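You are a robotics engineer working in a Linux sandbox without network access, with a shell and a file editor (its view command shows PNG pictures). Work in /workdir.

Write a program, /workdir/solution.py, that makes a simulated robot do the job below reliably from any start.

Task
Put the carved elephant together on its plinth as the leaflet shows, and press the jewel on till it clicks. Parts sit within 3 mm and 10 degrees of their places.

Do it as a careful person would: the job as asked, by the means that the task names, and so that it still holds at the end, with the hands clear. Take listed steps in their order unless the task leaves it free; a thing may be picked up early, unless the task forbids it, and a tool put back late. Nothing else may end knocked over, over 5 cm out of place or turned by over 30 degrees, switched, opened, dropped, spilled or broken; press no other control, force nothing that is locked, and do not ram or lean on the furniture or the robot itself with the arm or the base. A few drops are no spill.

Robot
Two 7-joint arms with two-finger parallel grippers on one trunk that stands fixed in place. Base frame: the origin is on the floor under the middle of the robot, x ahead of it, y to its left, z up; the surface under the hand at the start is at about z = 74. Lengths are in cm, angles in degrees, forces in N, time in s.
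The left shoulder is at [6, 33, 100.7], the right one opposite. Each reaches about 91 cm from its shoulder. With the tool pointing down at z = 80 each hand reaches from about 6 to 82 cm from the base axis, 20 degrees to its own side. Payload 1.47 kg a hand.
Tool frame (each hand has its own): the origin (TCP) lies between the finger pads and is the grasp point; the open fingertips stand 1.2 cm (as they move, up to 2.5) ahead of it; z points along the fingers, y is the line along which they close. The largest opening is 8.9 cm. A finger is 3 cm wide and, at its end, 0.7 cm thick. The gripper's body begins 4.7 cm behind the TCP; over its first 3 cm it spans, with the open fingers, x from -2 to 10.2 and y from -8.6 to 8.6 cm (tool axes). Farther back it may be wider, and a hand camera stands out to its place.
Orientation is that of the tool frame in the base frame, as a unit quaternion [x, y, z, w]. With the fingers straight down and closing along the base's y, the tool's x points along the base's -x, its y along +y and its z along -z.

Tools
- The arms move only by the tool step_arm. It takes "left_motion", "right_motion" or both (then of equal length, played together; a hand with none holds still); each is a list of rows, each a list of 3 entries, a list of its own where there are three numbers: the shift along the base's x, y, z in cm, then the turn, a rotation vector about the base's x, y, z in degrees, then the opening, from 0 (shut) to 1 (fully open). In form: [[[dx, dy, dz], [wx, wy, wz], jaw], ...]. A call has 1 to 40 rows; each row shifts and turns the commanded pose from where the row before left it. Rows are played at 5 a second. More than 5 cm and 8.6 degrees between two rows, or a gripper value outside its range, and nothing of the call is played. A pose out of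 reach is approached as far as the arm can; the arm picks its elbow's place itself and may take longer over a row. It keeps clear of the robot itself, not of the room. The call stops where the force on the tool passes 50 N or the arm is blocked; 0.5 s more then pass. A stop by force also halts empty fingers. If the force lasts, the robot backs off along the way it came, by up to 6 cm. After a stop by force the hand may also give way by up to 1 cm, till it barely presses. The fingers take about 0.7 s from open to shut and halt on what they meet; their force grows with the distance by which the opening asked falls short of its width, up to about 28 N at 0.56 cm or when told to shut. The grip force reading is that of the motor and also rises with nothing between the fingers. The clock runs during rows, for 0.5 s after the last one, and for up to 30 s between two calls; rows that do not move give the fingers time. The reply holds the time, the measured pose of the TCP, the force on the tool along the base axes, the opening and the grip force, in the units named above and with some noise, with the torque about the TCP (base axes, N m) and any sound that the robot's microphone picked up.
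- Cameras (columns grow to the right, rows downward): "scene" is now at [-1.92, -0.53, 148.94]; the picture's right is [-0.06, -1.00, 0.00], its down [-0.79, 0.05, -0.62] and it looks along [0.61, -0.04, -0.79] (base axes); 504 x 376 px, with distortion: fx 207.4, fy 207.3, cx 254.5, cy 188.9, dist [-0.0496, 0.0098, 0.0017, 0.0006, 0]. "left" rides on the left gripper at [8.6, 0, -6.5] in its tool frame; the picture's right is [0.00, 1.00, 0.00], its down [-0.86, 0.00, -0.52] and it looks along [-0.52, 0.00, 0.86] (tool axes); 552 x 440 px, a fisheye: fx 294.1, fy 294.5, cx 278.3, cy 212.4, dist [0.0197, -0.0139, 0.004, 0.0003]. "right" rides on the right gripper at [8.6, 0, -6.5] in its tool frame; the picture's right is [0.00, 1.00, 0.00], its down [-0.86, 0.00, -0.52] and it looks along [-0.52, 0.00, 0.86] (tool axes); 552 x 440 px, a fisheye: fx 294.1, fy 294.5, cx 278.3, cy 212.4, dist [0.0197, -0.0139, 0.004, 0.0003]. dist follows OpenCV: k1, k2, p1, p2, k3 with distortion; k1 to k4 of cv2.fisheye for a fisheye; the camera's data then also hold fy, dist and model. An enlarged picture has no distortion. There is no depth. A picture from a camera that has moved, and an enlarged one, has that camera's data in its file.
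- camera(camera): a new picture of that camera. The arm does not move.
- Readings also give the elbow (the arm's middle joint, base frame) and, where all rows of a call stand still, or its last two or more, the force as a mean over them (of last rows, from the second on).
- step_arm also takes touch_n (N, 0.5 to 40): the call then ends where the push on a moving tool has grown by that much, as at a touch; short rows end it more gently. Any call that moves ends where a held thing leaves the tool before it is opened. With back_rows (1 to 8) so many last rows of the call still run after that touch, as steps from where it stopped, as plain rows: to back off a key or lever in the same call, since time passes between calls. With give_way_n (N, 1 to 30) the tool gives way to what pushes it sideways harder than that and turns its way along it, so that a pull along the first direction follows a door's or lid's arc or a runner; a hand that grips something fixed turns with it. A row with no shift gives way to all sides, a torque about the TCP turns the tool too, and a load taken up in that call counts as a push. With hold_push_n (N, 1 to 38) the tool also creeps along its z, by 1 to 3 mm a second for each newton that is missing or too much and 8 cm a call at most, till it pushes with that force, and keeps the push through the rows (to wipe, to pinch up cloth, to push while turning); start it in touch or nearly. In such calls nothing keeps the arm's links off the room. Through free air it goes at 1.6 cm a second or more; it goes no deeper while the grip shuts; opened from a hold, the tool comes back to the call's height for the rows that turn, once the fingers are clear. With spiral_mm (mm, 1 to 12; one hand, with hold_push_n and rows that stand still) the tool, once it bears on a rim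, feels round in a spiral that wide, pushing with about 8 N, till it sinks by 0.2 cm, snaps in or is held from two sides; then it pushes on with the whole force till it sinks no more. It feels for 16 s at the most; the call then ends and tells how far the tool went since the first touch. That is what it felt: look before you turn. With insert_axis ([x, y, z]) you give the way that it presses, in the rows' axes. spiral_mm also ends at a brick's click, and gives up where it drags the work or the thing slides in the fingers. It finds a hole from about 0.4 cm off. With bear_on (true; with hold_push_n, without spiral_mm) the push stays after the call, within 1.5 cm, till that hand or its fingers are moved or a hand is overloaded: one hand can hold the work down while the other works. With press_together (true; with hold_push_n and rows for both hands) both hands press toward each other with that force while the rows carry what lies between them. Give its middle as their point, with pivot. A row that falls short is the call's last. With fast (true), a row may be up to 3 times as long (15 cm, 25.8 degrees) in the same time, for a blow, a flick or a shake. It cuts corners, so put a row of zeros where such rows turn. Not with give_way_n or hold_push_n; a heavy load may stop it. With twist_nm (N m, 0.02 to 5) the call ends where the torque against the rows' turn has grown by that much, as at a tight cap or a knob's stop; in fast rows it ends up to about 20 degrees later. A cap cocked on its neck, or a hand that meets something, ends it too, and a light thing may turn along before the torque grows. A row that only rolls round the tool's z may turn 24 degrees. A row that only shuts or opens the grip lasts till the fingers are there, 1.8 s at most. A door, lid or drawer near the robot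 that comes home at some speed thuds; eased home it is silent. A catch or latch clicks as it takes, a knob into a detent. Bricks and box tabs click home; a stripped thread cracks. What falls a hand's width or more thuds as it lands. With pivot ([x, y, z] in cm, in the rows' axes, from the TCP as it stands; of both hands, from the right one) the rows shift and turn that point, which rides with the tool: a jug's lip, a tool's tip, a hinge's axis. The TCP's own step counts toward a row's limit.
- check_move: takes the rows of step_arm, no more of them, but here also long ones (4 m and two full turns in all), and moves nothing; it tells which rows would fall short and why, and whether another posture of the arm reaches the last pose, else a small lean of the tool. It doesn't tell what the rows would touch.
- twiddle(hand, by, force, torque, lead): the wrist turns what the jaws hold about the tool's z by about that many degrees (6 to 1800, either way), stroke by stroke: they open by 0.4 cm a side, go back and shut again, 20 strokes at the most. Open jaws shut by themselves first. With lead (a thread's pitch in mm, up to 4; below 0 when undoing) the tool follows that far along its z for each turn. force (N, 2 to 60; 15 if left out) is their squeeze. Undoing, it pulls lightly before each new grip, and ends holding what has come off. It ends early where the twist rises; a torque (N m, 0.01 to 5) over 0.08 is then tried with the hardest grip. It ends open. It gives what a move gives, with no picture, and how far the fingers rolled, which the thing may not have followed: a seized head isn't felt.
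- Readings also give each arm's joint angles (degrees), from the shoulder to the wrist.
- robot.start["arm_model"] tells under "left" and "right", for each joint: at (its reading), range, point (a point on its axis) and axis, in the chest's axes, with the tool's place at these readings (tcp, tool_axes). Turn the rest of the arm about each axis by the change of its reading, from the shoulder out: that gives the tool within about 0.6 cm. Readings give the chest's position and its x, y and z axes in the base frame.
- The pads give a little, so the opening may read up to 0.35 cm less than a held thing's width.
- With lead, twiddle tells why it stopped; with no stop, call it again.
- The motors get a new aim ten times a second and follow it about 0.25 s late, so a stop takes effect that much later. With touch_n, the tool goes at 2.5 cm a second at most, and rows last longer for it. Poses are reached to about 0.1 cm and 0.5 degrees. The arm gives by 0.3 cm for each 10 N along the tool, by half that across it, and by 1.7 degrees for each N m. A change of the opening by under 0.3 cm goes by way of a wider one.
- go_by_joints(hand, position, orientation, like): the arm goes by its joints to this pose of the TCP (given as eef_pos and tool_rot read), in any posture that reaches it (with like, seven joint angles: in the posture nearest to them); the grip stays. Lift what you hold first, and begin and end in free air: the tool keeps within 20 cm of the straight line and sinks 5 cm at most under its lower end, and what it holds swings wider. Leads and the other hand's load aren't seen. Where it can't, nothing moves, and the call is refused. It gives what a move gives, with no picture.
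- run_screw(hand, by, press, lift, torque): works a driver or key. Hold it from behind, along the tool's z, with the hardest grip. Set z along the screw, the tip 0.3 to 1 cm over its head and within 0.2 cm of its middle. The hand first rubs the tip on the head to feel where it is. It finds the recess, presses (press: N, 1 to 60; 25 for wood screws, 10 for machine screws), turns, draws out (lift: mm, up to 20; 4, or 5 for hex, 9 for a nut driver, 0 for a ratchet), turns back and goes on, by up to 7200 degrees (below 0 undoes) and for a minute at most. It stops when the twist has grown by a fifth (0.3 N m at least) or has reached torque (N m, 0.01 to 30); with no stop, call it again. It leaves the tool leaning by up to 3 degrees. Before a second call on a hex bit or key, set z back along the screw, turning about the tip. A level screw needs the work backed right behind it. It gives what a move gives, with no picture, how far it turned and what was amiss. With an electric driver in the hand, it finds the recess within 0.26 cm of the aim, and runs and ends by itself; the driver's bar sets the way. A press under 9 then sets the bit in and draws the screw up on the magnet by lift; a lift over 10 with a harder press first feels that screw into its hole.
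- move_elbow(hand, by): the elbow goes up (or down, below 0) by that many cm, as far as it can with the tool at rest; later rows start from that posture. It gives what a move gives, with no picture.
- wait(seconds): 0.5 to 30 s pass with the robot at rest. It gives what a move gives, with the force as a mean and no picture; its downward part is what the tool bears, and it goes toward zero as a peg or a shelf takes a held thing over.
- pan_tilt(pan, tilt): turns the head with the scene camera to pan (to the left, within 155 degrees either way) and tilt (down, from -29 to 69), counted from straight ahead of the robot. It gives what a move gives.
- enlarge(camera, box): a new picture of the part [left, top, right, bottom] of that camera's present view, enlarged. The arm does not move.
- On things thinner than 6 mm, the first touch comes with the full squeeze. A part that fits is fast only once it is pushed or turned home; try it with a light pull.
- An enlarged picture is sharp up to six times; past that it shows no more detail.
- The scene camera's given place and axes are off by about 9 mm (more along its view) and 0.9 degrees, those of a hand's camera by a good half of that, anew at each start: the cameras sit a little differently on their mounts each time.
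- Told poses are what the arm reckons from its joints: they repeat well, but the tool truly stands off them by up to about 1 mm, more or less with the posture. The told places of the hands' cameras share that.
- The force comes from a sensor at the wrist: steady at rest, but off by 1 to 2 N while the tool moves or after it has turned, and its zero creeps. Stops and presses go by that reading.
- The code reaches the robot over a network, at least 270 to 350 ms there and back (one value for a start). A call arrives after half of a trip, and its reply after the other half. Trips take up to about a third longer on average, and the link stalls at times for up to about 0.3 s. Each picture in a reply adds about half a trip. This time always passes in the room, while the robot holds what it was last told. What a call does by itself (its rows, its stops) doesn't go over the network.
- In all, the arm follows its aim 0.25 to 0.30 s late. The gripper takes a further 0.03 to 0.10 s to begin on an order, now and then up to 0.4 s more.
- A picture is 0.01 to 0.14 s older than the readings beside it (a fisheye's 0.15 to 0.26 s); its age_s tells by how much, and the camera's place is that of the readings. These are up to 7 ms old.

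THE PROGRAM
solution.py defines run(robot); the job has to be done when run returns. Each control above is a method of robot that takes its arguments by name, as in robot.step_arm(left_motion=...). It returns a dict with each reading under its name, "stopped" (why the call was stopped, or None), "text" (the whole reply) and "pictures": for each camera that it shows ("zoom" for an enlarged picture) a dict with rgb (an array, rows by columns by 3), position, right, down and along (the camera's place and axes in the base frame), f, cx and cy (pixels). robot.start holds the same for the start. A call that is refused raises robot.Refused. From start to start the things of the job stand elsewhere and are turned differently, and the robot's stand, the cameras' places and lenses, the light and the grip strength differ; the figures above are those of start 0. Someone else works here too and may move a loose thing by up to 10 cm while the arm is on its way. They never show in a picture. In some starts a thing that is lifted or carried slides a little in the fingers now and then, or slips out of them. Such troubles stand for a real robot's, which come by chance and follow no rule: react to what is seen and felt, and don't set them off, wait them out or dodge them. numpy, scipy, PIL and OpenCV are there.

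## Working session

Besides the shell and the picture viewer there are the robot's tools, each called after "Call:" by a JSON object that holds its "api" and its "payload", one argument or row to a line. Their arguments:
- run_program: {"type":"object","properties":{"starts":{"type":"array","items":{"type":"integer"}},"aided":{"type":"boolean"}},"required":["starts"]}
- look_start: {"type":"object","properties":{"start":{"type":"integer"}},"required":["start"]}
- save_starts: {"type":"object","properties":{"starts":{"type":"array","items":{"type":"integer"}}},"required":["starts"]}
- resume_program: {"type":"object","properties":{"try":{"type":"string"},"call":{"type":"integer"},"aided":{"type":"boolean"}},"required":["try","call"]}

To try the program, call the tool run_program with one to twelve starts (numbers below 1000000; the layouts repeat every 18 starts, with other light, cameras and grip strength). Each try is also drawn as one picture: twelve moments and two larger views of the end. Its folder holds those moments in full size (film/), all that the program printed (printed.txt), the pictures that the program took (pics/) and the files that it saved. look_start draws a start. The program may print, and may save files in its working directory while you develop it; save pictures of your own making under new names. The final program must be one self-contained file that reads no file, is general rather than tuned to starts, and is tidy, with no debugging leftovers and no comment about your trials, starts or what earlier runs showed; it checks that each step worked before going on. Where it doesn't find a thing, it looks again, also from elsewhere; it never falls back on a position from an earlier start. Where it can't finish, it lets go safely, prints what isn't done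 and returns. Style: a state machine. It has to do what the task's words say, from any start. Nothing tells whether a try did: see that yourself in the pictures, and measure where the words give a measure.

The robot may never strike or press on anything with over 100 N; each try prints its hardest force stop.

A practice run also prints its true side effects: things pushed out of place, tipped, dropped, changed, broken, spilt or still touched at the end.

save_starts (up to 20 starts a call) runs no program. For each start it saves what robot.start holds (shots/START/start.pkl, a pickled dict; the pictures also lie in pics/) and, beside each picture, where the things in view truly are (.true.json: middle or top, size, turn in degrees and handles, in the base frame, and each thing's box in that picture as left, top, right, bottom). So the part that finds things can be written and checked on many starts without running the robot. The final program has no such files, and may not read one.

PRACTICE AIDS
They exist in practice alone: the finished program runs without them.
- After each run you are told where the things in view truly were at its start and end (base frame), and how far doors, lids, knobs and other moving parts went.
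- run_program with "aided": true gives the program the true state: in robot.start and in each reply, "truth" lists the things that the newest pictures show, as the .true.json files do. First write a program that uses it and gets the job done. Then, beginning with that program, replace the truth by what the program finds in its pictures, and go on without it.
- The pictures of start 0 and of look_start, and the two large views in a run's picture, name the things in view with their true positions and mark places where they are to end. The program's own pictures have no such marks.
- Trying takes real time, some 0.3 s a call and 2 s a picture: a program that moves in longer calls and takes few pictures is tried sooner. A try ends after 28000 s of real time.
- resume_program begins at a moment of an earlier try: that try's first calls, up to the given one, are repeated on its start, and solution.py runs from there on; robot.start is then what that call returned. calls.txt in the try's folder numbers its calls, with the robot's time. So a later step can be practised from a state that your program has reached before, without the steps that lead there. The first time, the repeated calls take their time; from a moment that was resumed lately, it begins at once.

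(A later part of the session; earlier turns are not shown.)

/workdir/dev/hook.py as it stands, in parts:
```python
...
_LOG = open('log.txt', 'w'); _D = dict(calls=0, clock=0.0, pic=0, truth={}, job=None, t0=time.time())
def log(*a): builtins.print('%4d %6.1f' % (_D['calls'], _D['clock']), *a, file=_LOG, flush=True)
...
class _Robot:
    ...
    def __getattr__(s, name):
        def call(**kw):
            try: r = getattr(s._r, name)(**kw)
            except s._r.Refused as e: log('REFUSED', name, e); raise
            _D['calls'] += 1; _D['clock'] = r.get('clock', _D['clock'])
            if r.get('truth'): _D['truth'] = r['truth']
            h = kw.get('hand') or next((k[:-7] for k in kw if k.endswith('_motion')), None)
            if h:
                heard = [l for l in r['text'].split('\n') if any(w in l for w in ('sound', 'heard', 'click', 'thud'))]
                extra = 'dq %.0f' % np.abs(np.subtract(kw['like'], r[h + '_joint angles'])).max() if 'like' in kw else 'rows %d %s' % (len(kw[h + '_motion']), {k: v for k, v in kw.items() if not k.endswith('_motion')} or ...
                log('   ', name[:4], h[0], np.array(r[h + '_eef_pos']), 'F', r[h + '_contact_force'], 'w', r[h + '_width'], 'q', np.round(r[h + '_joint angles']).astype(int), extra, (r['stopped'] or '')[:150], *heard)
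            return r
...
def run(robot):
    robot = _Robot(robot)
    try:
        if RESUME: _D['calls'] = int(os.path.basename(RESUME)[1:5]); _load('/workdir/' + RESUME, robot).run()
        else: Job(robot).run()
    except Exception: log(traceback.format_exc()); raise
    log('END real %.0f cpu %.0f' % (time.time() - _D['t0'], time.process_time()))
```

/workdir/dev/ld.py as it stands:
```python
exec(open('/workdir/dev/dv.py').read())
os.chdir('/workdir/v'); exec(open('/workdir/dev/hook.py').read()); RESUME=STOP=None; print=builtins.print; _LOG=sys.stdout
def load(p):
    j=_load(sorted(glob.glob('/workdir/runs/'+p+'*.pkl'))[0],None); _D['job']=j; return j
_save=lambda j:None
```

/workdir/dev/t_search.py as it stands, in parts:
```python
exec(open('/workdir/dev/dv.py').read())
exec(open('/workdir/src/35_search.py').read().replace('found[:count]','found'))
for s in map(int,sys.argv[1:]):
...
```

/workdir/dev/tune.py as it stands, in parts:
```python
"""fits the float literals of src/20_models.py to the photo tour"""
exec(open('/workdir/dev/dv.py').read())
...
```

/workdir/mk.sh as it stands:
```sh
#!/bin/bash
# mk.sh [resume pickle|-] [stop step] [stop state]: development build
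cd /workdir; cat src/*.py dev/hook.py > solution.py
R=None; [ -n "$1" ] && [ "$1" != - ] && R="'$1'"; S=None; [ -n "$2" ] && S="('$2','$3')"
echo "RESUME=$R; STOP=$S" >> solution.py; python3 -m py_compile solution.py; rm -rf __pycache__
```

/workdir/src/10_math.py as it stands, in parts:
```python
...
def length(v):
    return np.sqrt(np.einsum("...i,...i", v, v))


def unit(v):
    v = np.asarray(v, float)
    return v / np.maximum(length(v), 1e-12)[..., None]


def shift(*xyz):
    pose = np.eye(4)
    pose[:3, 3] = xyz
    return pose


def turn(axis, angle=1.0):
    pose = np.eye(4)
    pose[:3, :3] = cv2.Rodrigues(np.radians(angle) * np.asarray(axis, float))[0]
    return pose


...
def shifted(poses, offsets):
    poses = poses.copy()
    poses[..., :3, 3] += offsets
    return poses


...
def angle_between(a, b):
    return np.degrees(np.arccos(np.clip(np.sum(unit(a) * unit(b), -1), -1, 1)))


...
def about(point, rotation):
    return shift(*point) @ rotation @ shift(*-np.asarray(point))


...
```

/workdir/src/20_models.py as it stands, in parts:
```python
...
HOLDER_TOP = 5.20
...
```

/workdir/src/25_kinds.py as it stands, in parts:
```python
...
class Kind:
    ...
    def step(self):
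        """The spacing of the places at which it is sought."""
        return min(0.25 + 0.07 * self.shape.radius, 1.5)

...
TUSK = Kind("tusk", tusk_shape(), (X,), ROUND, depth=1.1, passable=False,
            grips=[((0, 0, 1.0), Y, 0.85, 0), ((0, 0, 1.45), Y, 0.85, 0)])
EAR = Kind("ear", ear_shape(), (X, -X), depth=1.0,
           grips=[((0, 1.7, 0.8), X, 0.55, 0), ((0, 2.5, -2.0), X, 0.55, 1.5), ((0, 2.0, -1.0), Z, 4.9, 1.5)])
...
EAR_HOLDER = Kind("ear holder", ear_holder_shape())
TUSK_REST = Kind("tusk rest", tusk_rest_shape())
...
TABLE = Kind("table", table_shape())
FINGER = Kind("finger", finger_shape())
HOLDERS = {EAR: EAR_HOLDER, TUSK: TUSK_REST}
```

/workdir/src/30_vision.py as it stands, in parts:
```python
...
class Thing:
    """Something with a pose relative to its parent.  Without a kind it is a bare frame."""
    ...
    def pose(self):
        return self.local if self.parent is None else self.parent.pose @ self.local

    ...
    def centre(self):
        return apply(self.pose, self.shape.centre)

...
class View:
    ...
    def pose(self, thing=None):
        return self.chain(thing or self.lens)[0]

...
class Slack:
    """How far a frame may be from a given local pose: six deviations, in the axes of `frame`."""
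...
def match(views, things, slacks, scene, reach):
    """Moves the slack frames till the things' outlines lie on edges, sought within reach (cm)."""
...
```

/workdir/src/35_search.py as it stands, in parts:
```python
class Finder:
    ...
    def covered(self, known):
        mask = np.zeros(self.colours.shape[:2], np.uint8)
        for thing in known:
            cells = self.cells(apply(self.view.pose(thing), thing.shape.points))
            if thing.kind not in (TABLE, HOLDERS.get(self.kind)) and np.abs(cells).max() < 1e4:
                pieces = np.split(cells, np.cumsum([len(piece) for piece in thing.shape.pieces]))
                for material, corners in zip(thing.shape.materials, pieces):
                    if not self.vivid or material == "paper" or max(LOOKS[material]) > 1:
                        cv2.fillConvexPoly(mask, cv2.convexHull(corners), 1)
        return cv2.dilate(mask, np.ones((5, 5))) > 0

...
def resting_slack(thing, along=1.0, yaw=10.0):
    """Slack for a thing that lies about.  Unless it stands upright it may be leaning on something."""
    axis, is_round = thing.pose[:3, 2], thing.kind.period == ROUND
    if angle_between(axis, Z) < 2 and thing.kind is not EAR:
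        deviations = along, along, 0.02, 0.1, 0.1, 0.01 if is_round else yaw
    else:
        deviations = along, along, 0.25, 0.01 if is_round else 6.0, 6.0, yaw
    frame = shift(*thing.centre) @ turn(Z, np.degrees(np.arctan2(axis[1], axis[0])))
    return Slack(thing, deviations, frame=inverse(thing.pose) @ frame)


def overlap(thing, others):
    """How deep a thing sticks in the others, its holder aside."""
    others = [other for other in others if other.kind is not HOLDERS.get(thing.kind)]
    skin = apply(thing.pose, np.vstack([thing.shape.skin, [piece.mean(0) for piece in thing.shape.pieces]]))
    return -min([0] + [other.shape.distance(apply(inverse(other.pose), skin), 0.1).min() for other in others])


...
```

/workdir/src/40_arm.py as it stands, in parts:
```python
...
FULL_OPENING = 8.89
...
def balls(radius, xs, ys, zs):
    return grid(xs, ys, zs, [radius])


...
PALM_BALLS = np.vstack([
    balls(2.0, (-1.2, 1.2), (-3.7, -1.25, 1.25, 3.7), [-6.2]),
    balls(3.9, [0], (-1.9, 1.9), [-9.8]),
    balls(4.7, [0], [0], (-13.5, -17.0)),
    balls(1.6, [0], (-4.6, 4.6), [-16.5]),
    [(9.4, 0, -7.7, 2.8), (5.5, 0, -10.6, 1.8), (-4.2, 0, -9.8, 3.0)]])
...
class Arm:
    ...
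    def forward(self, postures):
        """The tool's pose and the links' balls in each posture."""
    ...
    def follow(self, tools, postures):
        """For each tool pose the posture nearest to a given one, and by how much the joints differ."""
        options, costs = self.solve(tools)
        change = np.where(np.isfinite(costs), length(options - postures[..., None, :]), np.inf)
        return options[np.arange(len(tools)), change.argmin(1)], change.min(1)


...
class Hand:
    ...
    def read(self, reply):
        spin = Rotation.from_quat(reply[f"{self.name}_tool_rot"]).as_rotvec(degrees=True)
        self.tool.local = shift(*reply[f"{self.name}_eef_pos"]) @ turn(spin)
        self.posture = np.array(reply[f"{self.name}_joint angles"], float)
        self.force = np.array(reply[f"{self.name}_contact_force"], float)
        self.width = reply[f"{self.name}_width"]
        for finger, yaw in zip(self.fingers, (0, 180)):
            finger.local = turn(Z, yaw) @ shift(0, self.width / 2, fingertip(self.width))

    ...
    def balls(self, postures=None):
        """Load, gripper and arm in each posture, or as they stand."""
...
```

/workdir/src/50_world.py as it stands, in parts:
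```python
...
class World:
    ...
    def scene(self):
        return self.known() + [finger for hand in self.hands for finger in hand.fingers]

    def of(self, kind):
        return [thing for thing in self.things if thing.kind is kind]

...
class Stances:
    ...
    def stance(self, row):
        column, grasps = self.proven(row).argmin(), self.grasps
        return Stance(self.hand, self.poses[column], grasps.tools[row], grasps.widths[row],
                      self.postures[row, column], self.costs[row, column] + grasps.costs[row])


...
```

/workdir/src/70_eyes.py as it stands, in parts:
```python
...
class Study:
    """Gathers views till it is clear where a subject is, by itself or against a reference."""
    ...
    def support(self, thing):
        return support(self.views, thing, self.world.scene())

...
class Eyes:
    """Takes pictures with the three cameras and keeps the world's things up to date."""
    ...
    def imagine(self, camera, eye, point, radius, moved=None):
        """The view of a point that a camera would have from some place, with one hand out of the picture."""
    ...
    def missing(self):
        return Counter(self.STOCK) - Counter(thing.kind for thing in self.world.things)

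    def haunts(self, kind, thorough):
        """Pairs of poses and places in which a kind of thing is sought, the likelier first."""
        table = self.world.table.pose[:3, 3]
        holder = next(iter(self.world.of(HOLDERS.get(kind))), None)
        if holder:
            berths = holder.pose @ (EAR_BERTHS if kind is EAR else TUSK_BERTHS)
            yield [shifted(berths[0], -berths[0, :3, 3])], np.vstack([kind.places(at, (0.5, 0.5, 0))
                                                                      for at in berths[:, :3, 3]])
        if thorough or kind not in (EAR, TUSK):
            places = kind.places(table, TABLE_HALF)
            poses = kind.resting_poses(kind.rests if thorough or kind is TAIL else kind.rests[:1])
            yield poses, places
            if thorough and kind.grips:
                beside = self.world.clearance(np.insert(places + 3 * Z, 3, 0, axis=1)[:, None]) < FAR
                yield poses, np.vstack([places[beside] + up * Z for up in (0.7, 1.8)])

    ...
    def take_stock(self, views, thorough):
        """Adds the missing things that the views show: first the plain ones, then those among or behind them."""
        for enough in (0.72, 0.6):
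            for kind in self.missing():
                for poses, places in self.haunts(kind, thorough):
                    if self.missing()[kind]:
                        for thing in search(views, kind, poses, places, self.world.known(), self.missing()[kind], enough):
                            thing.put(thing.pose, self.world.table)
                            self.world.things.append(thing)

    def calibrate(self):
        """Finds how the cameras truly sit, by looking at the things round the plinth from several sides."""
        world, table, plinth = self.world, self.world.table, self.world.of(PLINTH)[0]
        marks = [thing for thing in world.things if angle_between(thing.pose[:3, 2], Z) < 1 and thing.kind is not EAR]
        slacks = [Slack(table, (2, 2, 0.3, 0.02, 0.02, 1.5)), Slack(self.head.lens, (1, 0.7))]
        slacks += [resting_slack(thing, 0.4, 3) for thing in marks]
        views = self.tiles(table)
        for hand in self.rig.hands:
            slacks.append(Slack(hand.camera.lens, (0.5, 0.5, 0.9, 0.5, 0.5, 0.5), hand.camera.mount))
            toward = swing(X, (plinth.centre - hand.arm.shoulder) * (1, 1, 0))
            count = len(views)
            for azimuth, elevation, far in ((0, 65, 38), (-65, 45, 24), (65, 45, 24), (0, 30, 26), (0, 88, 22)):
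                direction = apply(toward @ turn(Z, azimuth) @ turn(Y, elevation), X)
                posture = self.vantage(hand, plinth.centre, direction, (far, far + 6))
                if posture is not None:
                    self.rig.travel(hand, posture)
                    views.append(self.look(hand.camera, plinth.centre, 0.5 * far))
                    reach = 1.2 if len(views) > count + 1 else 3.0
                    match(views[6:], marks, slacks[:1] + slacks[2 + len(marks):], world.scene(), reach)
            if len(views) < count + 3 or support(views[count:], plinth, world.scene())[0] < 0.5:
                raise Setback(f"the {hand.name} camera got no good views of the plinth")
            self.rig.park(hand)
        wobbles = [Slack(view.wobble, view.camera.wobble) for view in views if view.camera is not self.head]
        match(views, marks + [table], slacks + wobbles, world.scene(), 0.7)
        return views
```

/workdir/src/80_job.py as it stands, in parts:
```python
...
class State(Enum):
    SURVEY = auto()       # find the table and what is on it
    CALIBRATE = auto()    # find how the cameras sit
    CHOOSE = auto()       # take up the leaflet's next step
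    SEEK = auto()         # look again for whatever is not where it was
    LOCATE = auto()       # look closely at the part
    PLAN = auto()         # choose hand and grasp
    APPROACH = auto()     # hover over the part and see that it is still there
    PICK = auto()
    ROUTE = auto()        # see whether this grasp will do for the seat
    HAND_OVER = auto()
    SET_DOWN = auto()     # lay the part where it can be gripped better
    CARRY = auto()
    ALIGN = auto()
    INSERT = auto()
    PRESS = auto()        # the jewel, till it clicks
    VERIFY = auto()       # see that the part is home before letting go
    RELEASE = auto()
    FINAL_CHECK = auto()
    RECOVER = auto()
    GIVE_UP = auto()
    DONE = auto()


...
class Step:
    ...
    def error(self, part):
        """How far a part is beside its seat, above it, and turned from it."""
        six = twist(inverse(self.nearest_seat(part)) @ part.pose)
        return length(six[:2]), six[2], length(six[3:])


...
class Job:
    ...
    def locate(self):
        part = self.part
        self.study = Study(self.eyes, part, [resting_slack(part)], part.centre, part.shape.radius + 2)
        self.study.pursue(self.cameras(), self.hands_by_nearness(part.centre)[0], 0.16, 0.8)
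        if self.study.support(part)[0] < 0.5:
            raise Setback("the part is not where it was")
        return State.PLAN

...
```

View /workdir/runs/011_start8/d0010_stock.jpg

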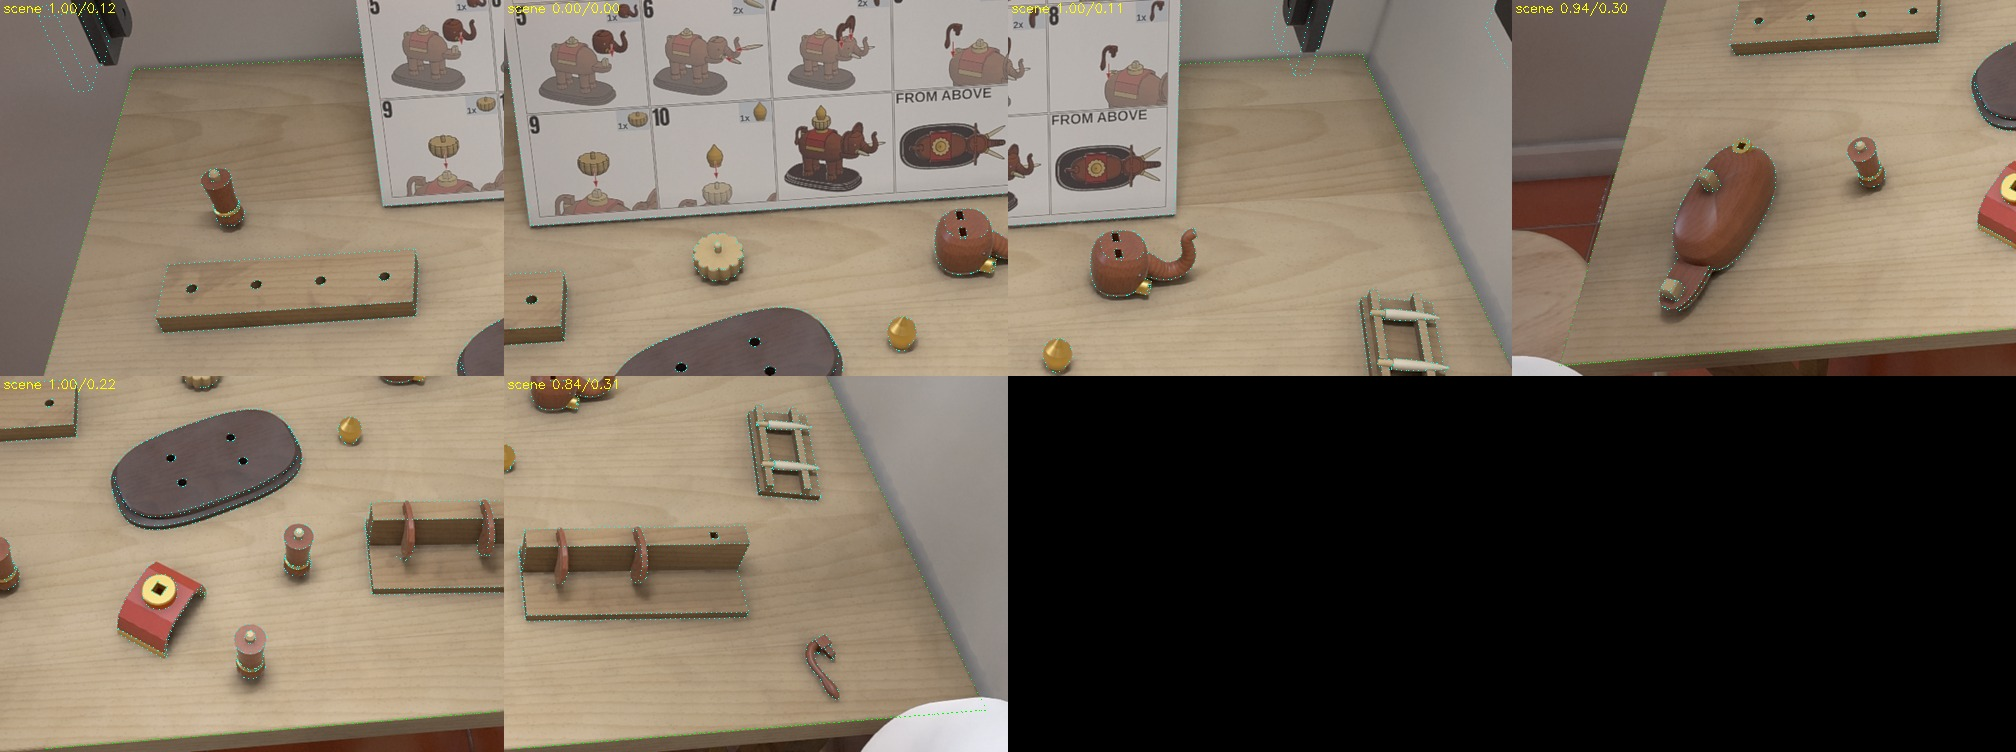

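```bash
cd /workdir && export OMP_NUM_THREADS=1 OPENBLAS_NUM_THREADS=1 && python3 - <<'E'
s=open('src/35_search.py').read()
s=s.replace('''    """How deep a thing sticks in the others, its holder aside."""
    others = [other for other in others if other.kind is not HOLDERS.get(thing.kind)]
''','''    """How deep a thing sticks in the others."""
''').replace("if thing.kind not in (TABLE, HOLDERS.get(self.kind)) and","if thing.kind is not TABLE and")
s=s.replace('''    """Slack for a thing that lies about.  Unless it stands upright it may be leaning on something."""
''','''    """Slack for a loose thing.  Unless it stands upright or lies in its holder it may be leaning on something."""
    if thing.parent and thing.parent.kind in BERTHS:
        _, berths, play = BERTHS[thing.parent.kind]
        return Slack(thing, play, min(berths, key=lambda berth: length(berth[:3, 3] - thing.local[:3, 3])))
''').replace(" < 2 and thing.kind is not EAR:"," < 2:")
open('src/35_search.py','w').write(s)
s=open('src/25_kinds.py').read()
s=s.replace("HOLDERS = {EAR: EAR_HOLDER, TUSK: TUSK_REST}\n",'''
# What a holder holds, in which poses, and with how much play.
BERTHS = {
    EAR_HOLDER: (EAR, [shift(x, -1.60, HOLDER_TOP + 0.03) @ turn(X, -3) for x in (0, 6.60)], (0.06, 2)),
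    TUSK_REST: (TUSK, [shift(-1.48, y, 1.77) @ turn(Y, 89) for y in (2.48, -2.48)], (0.05, 0.06, 0.3, 1, 1.5, 0.01)),
}
''')
open('src/25_kinds.py','w').write(s)
s=open('src/20_models.py').read()
s=''.join(l for l in s.splitlines(True) if '_BERTHS' not in l); open('src/20_models.py','w').write(s)
s=open('src/70_eyes.py').read()
a=s.index("        holder = next(iter("); b=s.index("        if thorough or kind not in")
s=s[:a]+s[b:]
s=s.replace('''                            self.world.things.append(thing)

''','''                            self.world.things.append(thing)
            self.fill_berths(views)

    def fill_berths(self, views):
        for holder in [thing for thing in self.world.things if thing.kind in BERTHS]:
            kind, berths, _ = BERTHS[holder.kind]
            for thing in [Thing(kind, berth, holder) for berth in berths]:
                if self.missing()[kind] and all(length(thing.centre - t.centre) > 2 for t in self.world.of(kind)):
                    match(views, [thing], [resting_slack(thing)], self.world.scene(), 0.4)
                    if support(views, thing, self.world.scene())[0] > 0.5:
                        self.world.things.append(thing)

''')
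s=s.replace("if angle_between(thing.pose[:3, 2], Z) < 1 and thing.kind is not EAR]","if angle_between(thing.pose[:3, 2], Z) < 1 and thing.parent is table]")
open('src/70_eyes.py','w').write(s)
s=open('src/80_job.py').read()
s=s.replace('''        self.study = Study(self.eyes, part, [resting_slack(part)], part.centre, part.shape.radius + 2)''','''        slacks = [resting_slack(thing) for thing in (part, part.parent) if thing is not self.world.table]
        self.study = Study(self.eyes, part, slacks, part.centre, part.shape.radius + 2)''')
open('src/80_job.py','w').write(s)
E
./mk.sh -
```

```text
(no output)
```

Call:
{"api": "run_program", "payload": {
  "starts": [8],
  "aided": true
}}

```text
start 8: the program crashed; ended at 14 s after 10 calls; force stops 0; side effects: none; picture: runs/012_start8/film.png
truly, at the start (base frame, cm): oval plinth middle [51.1, 0.3, 74.9], turned -71.0 degrees; elephant leg middle [40.7, 18.1, 77.2], turned 21.0 degrees; elephant leg middle [31.0, -2.2, 77.2], turned -161.0 degrees; elephant leg middle [67.8, 29.1, 77.2], turned -9.0 degrees; elephant leg middle [39.9, -6.9, 77.2], turned -28.0 degrees; elephant body middle [36.2, 30.8, 77.9], turned 160.0 degrees; elephant head middle [62.0, -21.5, 77.0], turned -92.0 degrees; elephant ear middle [40.4, -16.2, 78.1], turned 86.0 degrees; elephant ear middle [39.9, -22.8, 78.1], turned 86.0 degrees; elephant tail middle [30.4, -37.2, 74.5], turned -66.0 degrees; wooden tusk middle [50.2, -40.3, 75.7], turned -101.0 degrees; wooden tusk middle [55.1, -41.2, 75.7], turned -101.0 degrees; saddle middle [36.7, 4.8, 76.2], turned -124.0 degrees; lotus cup middle [62.8, 0.4, 75.5], turned -166.0 degrees; flame jewel middle [53.9, -13.4, 75.7], turned -25.0 degrees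; ear holder middle [39.9, -22.8, 76.6], turned -94.0 degrees
truly, at the end (base frame, cm): oval plinth middle [51.1, 0.3, 74.9], turned -71.0 degrees; elephant leg middle [40.7, 18.1, 77.2], turned 21.0 degrees; elephant leg middle [31.0, -2.2, 77.2], turned -161.0 degrees; elephant leg middle [67.8, 29.1, 77.2], turned -9.0 degrees; elephant leg middle [39.9, -6.9, 77.2], turned -28.0 degrees; elephant body middle [36.2, 30.8, 77.9], turned 160.0 degrees; elephant head middle [62.0, -21.5, 77.0], turned -92.0 degrees; elephant ear middle [40.4, -16.2, 78.1], turned 86.0 degrees; elephant ear middle [39.9, -22.8, 78.1], turned 86.0 degrees; elephant tail middle [30.4, -37.2, 74.5], turned -66.0 degrees; wooden tusk middle [50.2, -40.3, 75.7], turned -101.0 degrees; wooden tusk middle [55.1, -41.2, 75.7], turned -101.0 degrees; saddle middle [36.7, 4.8, 76.2], turned -124.0 degrees; lotus cup middle [62.8, 0.4, 75.5], turned -166.0 degrees; flame jewel middle [53.9, -13.4, 75.7], turned -25.0 degrees; ear holder middle [39.9, -22.8, 76.6], turned -94.0 degrees
Traceback (most recent call last):
  File "solution.py", line 2207, in run
    else: Job(robot).run()
          ~~~~~~~~~~~~~~^^
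  File "solution.py", line 1830, in run
    self.state = getattr(self, self.state.name.lower())()
                 ~~~~~~~~~~~~~~~~~~~~~~~~~~~~~~~~~~~~~~^^
  File "solution.py", line 2196, in g
    r = f(job)
  File "solution.py", line 1891, in survey
    self.eyes.take_stock(views, thorough=False)
    ~~~~~~~~~~~~~~~~~~~~^^^^^^^^^^^^^^^^^^^^^^^
  File "solution.py", line 2163, in _stock2
    log('  stock', ', '.join('%s %.2f %s' % (t.kind.name, t.score, t.centre[:2].round()) for t in s.world.things if t not in old), 'MISSING', [k.name for k in s.missing().elements()])
                   ~~~~~~~~~^^^^^^^^^^^^^^^^^^^^^^^^^^^^^^^^^^^^^^^^^^^^^^^^^^^^^^^^^^^^^^^^^^^^^^^^^^^^^^^^^^^^^^^^^^^^^^^^^^^^^
  File "solution.py", line 2163, in <genexpr>
    log('  stock', ', '.join('%s %.2f %s' % (t.kind.name, t.score, t.centre[:2].round()) for t in s.world.things if t not in old), 'MISSING', [k.name for k in s.missing().elements()])
                                                          ^^^^^^^
AttributeError: 'Thing' object has no attribute 'score'
```

```bash
cd /workdir && export OMP_NUM_THREADS=1 OPENBLAS_NUM_THREADS=1 && sed -i 's/(t.kind.name, t.score, /(t.kind.name, support(views, t, s.world.scene())[0], /' dev/hook.py && sed -i '/thing.score = tried/d' src/35_search.py && cat > dev/dry.py <<'E'
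"""dry run of the state machine with a kinematic robot and perfect sight: dry.py RUN_startS/sNNNN ..."""
exec(open('/workdir/dev/ld.py').read())
class Dry:
    class Refused(Exception): pass
    def __init__(s,job): s.job=job; s.start={}; s.q={h.name:h.posture.copy() for h in job.rig.hands}; s.w={h.name:h.width for h in job.rig.hands}; s.H={h.name:h for h in job.rig.hands}; s.clock=0; s.pics=0
    def pose(s,n): return s.H[n].arm.forward(s.q[n][None])[0][0]
    def reply(s,stopped=None):
        r=dict(stopped=stopped,text='click',clock=s.clock)
        for n in s.q: P=s.pose(n); r.update({n+'_eef_pos':P[:3,3],n+'_tool_rot':Rotation.from_matrix(P[:3,:3]).as_quat(),n+'_joint angles':s.q[n],n+'_contact_force':[0,0,0],n+'_width':round(s.w[n],2)})
        return r
    def wait(s,seconds): s.clock+=.9; return s.reply()
    def go_by_joints(s,hand,position,orientation,like): s.clock+=1.2+np.abs(s.q[hand]-like).max()/55; s.q[hand]=np.array(like); return s.reply()
    def enlarge(s,camera,box):
        c=s.job.eyes.head if camera=='scene' else s.H[camera].camera; P=c.carrier.pose@c.mount; s.pics+=1
        return dict(pictures=dict(zoom=dict(rgb=np.zeros((c.size[1],c.size[0],3),np.uint8),f=c.focal*.7,cx=c.centre[0],cy=c.centre[1],position=P[:3,3],right=P[:3,0],down=P[:3,1],along=P[:3,2])))
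    def step_arm(s,left_motion=None,right_motion=None,**kw):
        n='left' if left_motion else 'right'; rows=left_motion or right_motion; h=s.H[n]; st=s.job.state.name; s.clock+=.9+.2*len(rows)
        d=np.sum([r[0] for r in rows],0); w=np.sum([r[1] for r in rows],0); stop=None; assert len(rows)<=40 and max(length(np.array(r[1])) for r in rows)<8.6
        if kw and h.load and st in('INSERT','SET_DOWN','PRESS'):
            left=s.job.step.error(h.load)[1] if st!='SET_DOWN' else (h.balls()[:-h.bulk]@(0,0,1,-1)).min()-s.job.world.table.pose[2,3]
            if length(d)>left: d=unit(d)*left; stop='touch'
        if length(d)+length(w)>1e-3:
            P=s.pose(n); G=shifted(about(P[:3,3],turn(w))@P,d); q,c=h.arm.follow(G[None],s.q[n])
            if np.isfinite(c[0]): s.q[n]=q[0]
            else: s.notes.append('short@'+st)
        o=rows[-1][2]*FULL_OPENING; s.w[n]=o if o>0 else s.w[n] if h.load else s.job.stance.width if st in('PICK','HAND_OVER') else 0
        return s.reply(stop)
def match(*a,**k): pass
def support(*a,**k): return 1.,1.
_sheet=lambda *a,**k:None
_look=Eyes.look
def _look2(s,camera,point,radius):
    if _look(s,camera,point,radius): v=s.imagine(camera,camera.lens.pose[:3,3],point,radius); v.camera=camera; return v
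Eyes.look=_look2
def dry(p,prep=None):
    global _LOG,print
    job=load(p); _LOG=open('/workdir/v/dry_%s.txt'%p.split('/')[0].split('start')[1],'w'); r=Dry(job); r.notes=[]; job.rig.robot=_Robot(r); t0=time.time(); _D['calls']=0
    print=lambda *a:(log('!!',*a),r.notes.append(' '.join(a)[:70]))
    if prep: prep(job)
    job.run(); T=open(_LOG.name).read()
    builtins.print(p,'sim %.0f calls %d pics %d cpu %.0f'%(r.clock,_D['calls'],r.pics,time.time()-t0),'HO',re.findall(r'HAND_OVER (.*?) \(',T),'SD',re.findall(r'SET_DOWN (.*?) \(',T),r.notes,flush=True)
if 'dry.py' in sys.argv[0]:
    for p in sys.argv[1:]: dry(p)
E
timeout 500 python3 dev/dry.py 011_start8/s0010 2>&1 | tail -8
```

```text
           ~~~~~~~~~^^^^^^^^^^^^^^^^^^^^^^^^^^^^^^^^^
  File "/workdir/src/70_eyes.py", line 122, in view
    self.screens(*self.rig.hands))
    ~~~~~~~~~~~~^^^^^^^^^^^^^^^^^
  File "/workdir/src/70_eyes.py", line 97, in screens
    return np.vstack([hand.balls()[-hand.bulk:] for hand in hands])
                                    ^^^^^^^^^
AttributeError: 'Hand' object has no attribute 'bulk'
```

```bash
cd /workdir && export OMP_NUM_THREADS=1 OPENBLAS_NUM_THREADS=1 && cat > dev/t1.py <<'E'
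exec(open('/workdir/dev/dry.py').read())
def prep(j):
    for h in j.rig.hands: h.bulk=len(PALM_BALLS)+len(h.arm.links)
dry('011_start8/s0010',prep)
E
timeout 500 python3 dev/t1.py 2>&1 | tail -8
```

```text
011_start8/s0010 sim 479 calls 392 pics 155 cpu 29 HO [] SD ['left tusk', 'right tusk'] ['left ear: the right arm has no free way', 'left ear: neither hand can get at the part', 'left ear: the right arm has no free way', 'Not done: left ear, right ear, tail, cup, jewel']
```

```bash
cd /workdir && grep -n "left ear" -A4 v/dry_8.txt | head -30 | cut -c1-170; grep stance v/dry_8.txt | cut -c13-150; ./mk.sh -
```

```text
373: 365  468.2 LOCATE left ear (real 28 cpu 29)
374- 368  471.2     go_b r [ 33.49 -26.04  97.74] F [0, 0, 0] w 1.75 q [  2 -54   5 161  17  59  30] dq 0  click
375- 370  472.1   fit ear ['s', 'l', 'r'] moved [ 0. -0.  0. -0. -0.  0.] doubt 0.087 sup [1. 1.] 
376: 370  472.1 PLAN left ear (real 28 cpu 29)
377- 370  472.1   stance right cost 1.8 tilt 20 tip [0.   0.99 0.47] dir [ 0.   -0.26 -0.97] q [ 12. -11.  -0. 164. -33.  10.  48.]
378: 370  472.1 APPROACH left ear (real 29 cpu 29)
379- 371  473.2     step r [ 33.49 -26.04  97.74] F [0, 0, 0] w 1.45 q [  2 -54   5 161  17  59  30] rows 1   click
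380: 371  473.2 !! left ear: the right arm has no free way
381: 371  473.2 RECOVER left ear (real 29 cpu 29)
382: 371  473.2 SEEK left ear (real 29 cpu 29)
383- 372  475.9     go_b l [ 41.12  25.05 115.87] F [0, 0, 0] w 7.7 q [-38 -26  36 104  15  98   0] dq 0  click
384- 373  478.2     go_b r [ 41.14 -25.1  115.87] F [0, 0, 0] w 1.45 q [-38 -26  36 104  15  98   0] dq 0  click
385- 380  479.1   stock  MISSING []
386: 380  479.1 CHOOSE left ear (real 29 cpu 29)
387: 380  479.1 LOCATE left ear (real 29 cpu 29)
388- 383  479.1   fit ear ['s', 'l', 'r'] moved [ 0.  0.  0. -0. -0. -0.] doubt 0.134 sup [1. 1.] 
389: 383  479.1 PLAN left ear (real 29 cpu 29)
390: 383  479.1 !! left ear: neither hand can get at the part
391: 383  479.1 RECOVER left ear (real 29 cpu 29)
392: 383  479.1 SEEK left ear (real 29 cpu 29)
393- 389  479.1   stock  MISSING []
394: 389  479.1 CHOOSE left ear (real 29 cpu 29)
395: 389  479.1 LOCATE left ear (real 29 cpu 29)
396- 392  479.1   fit ear ['s', 'l', 'r'] moved [ 0. -0.  0. -0. -0.  0.] doubt 0.130 sup [1. 1.] 
397: 392  479.1 PLAN left ear (real 29 cpu 29)
398- 392  479.1   stance right cost 1.8 tilt 20 tip [0.   0.99 0.47] dir [ 0.   -0.26 -0.97] q [ 12. -11.  -0. 164. -33.  10.  48.]
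399: 392  479.1 APPROACH left ear (real 29 cpu 29)
400: 392  479.1 !! left ear: the right arm has no free way
401: 392  479.1 GIVE_UP left ear (real 29 cpu 29)
402: 392  479.1 !! Not done: left ear, right ear, tail, cup, jewel
  stance right cost 0.4 tilt 0 tip [0.  0.  1.9] dir [ 0.  0. -1.] q [ 32.   6.  17. 143.  -3.  31.  66.]
  stance right cost 0.3 tilt 0 tip [ 0.01 -0.    1.9 ] dir [-0.  0. -1.] q [ 28.  32.   4. 102.  -3.  46.   0.]
  stance right cost 0.3 tilt 0 tip [0.  0.  2.8] dir [ 0.  0. -1.] q [ 34.  10.   2. 136.  -0.  35.  36.]
  stance right cost 0.3 tilt 0 tip [ 0.  -0.   2.8] dir [-0. -0. -1.] q [ 23.  26.  10. 110.  -6.  45.  18.]
  stance left cost 0.3 tilt 0 tip [0.  0.  2.8] dir [ 0.  0. -1.] q [ 16.   3.   7. 144.  -1.  33.  54.]
  stance left cost 0.3 tilt 0 tip [0.  0.  2.8] dir [-0.  0. -1.] q [ 33.  28.  -1. 106.   0.  46.  66.]
  stance left cost 0.3 tilt 0 tip [0.  0.  2.8] dir [ 0.  0. -1.] q [ 1. 43.  4. 83. -3. 54.  6.]
  stance left cost 0.3 tilt 0 tip [-0.   0.   2.8] dir [-0.  0. -1.] q [ 35.  25.   0. 111.  -0.  44.  54.]
  stance left cost 1.4 tilt 15 tip [0.17 0.   1.72] dir [-0.26  0.   -0.97] q [ 11.  -5.   1. 167.  34.   4. -42.]
  stance left cost 0.3 tilt 15 tip [ 0.17 -0.    1.72] dir [-0.26 -0.   -0.97] q [ 25.  21.   9. 116.  12.  32. -48.]
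  stance left cost 1.2 tilt 0 tip [ 0.   0.  -2.6] dir [ 0.  0. -1.] q [ 32.  15.  10. 137.  -6.  28. -78.]
  stance left cost 0.4 tilt 0 tip [ 0.   0.  -2.6] dir [-0.  0. -1.] q [ 23.  27.  15. 100.  -9.  53. -30.]
  stance right cost 0.4 tilt 0 tip [0.  0.  0.9] dir [ 0.  0. -1.] q [ 16.  37.  -5.  99.   4.  44. 102.]
  stance right cost 0.4 tilt 0 tip [0.  0.  0.9] dir [ 0. -0. -1.] q [ 29.  31.  16.  94. -10.  56. -60.]
  stance right cost 2.9 tilt 44 tip [-0.42  0.    2.13] dir [0.71 0.   0.71] q [  5.  28.   4. 118. -51.  63. 144.]
  stance right cost 2.9 tilt 44 tip [-0.42  0.    2.13] dir [0.71 0.   0.71] q [  5.  28.   4. 118. -51.  63. 144.]
  stance right cost 3.7 tilt 0 tip [-0.25  0.    2.05] dir [-1.  0. -0.] q [ 31.  15.   8. 137.  -4.  29. -18.]
  stance right cost 1.3 tilt 46 tip [ 0.25 -0.    2.05] dir [ 1.  0. -0.] q [ 31.  21.   9. 138. -22. -24. -72.]
  stance right cost 2.9 tilt 45 tip [0.42 0.   2.13] dir [-0.71  0.    0.71] q [ 11.  35.  -4. 107. -46.  63. 138.]
  stance right cost 2.9 tilt 45 tip [0.42 0.   2.13] dir [-0.71  0.    0.71] q [ 11.  35.  -4. 107. -46.  63. 138.]
  stance right cost 4.3 tilt 15 tip [0.04 0.   2.58] dir [-0.97  0.    0.26] q [ 19.  12.  20. 149.  14.   7. -36.]
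  stance right cost 0.5 tilt 38 tip [-0.04 -0.01  2.58] dir [0.97 0.   0.26] q [ 27.  46.   7.  73.  34.  72. -60.]
  stance right cost 1.8 tilt 20 tip [0.   0.99 0.47] dir [ 0.   -0.26 -0.97] q [ 12. -11.  -0. 164. -33.  10.  48.]
  stance right cost 1.8 tilt 20 tip [0.   0.99 0.47] dir [ 0.   -0.26 -0.97] q [ 12. -11.  -0. 164. -33.  10.  48.]
```

Call:
{"api": "run_program", "payload": {
  "starts": [8],
  "aided": true
}}

```text
start 8: the program ran to its end; ended at 416 s after 201 calls; force stops 0; side effects: elephant body is still touched; picture: runs/013_start8/film.png
truly, at the start (base frame, cm): oval plinth middle [51.1, 0.3, 74.9], turned -71.0 degrees; elephant leg middle [40.7, 18.1, 77.2], turned 21.0 degrees; elephant leg middle [31.0, -2.2, 77.2], turned -161.0 degrees; elephant leg middle [67.8, 29.1, 77.2], turned -9.0 degrees; elephant leg middle [39.9, -6.9, 77.2], turned -28.0 degrees; elephant body middle [36.2, 30.8, 77.9], turned 160.0 degrees; elephant head middle [62.0, -21.5, 77.0], turned -92.0 degrees; elephant ear middle [40.4, -16.2, 78.1], turned 86.0 degrees; elephant ear middle [39.9, -22.8, 78.1], turned 86.0 degrees; elephant tail middle [30.4, -37.2, 74.5], turned -66.0 degrees; wooden tusk middle [50.2, -40.3, 75.7], turned -101.0 degrees; wooden tusk middle [55.1, -41.2, 75.7], turned -101.0 degrees; saddle middle [36.7, 4.8, 76.2], turned -124.0 degrees; lotus cup middle [62.8, 0.4, 75.5], turned -166.0 degrees; flame jewel middle [53.9, -13.4, 75.7], turned -25.0 degrees; ear holder middle [39.9, -22.8, 76.6], turned -94.0 degrees
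truly, at the end (base frame, cm): oval plinth middle [51.1, 0.3, 74.9], turned -71.0 degrees; elephant leg middle [51.5, 3.7, 78.0], turned 85.0 degrees; elephant leg middle [53.5, -2.0, 78.0], turned -127.0 degrees; elephant leg middle [48.7, 2.7, 78.0], turned 10.0 degrees; elephant leg middle [50.6, -3.0, 78.0], turned 81.0 degrees; elephant body middle [50.5, 2.1, 91.2], turned 109.0 degrees; elephant head middle [62.0, -21.5, 77.0], turned -92.0 degrees; elephant ear middle [40.4, -16.2, 78.1], turned 86.0 degrees; elephant ear middle [39.9, -22.8, 78.1], turned 86.0 degrees; elephant tail middle [30.4, -37.2, 74.5], turned -66.0 degrees; wooden tusk middle [50.2, -40.3, 75.7], turned -101.0 degrees; wooden tusk middle [55.1, -41.2, 75.7], turned -101.0 degrees; saddle middle [36.7, 4.8, 76.2], turned -124.0 degrees; lotus cup middle [62.8, 0.4, 75.5], turned -166.0 degrees; flame jewel middle [53.9, -13.4, 75.7], turned -25.0 degrees; leaflet middle [78.3, -4.8, 87.3], turned -89.0 degrees
195 body: the right arm has no free way
198 body: the right arm has no free way
201 body: the right arm has no free way
201 Not done: body, saddle, head, left tusk, right tusk, left ear, right ear, tail, cup, jewel
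```

```bash
cd /workdir; ls; wc -l src/* dev/*.py; cat mk.sh; ls runs | tail -5
```

```text
dev
mk.sh
pics
runs
shots
solution.py
src
start0
tools
v
   245 src/10_math.py
   155 src/20_models.py
    82 src/25_kinds.py
   234 src/30_vision.py
   131 src/35_search.py
   218 src/40_arm.py
   324 src/50_world.py
   109 src/60_rig.py
   234 src/70_eyes.py
   380 src/80_job.py
    48 dev/ba.py
    43 dev/dry.py
    24 dev/dv.py
    20 dev/e1.py
    12 dev/e2.py
    18 dev/e3.py
    15 dev/e4.py
    24 dev/e5.py
    12 dev/e6.py
    19 dev/fake.py
    96 dev/hook.py
     5 dev/ld.py
    10 dev/ortho0.py
    37 dev/rect.py
    11 dev/rect2.py
     4 dev/t1.py
    21 dev/t_arm.py
    21 dev/t_plan.py
    32 dev/t_search.py
    21 dev/t_table.py
    19 dev/t_tusk.py
    15 dev/t_wall.py
    97 dev/tune.py
   125 dev/xlib.py
  2861 total
#!/bin/bash
# mk.sh [resume pickle|-] [stop step] [stop state]: development build
cd /workdir; cat src/*.py dev/hook.py > solution.py
R=None; [ -n "$1" ] && [ "$1" != - ] && R="'$1'"; S=None; [ -n "$2" ] && S="('$2','$3')"
echo "RESUME=$R; STOP=$S" >> solution.py; python3 -m py_compile solution.py; rm -rf __pycache__
010_start0
010_start8
011_start8
012_start8
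013_start8
```

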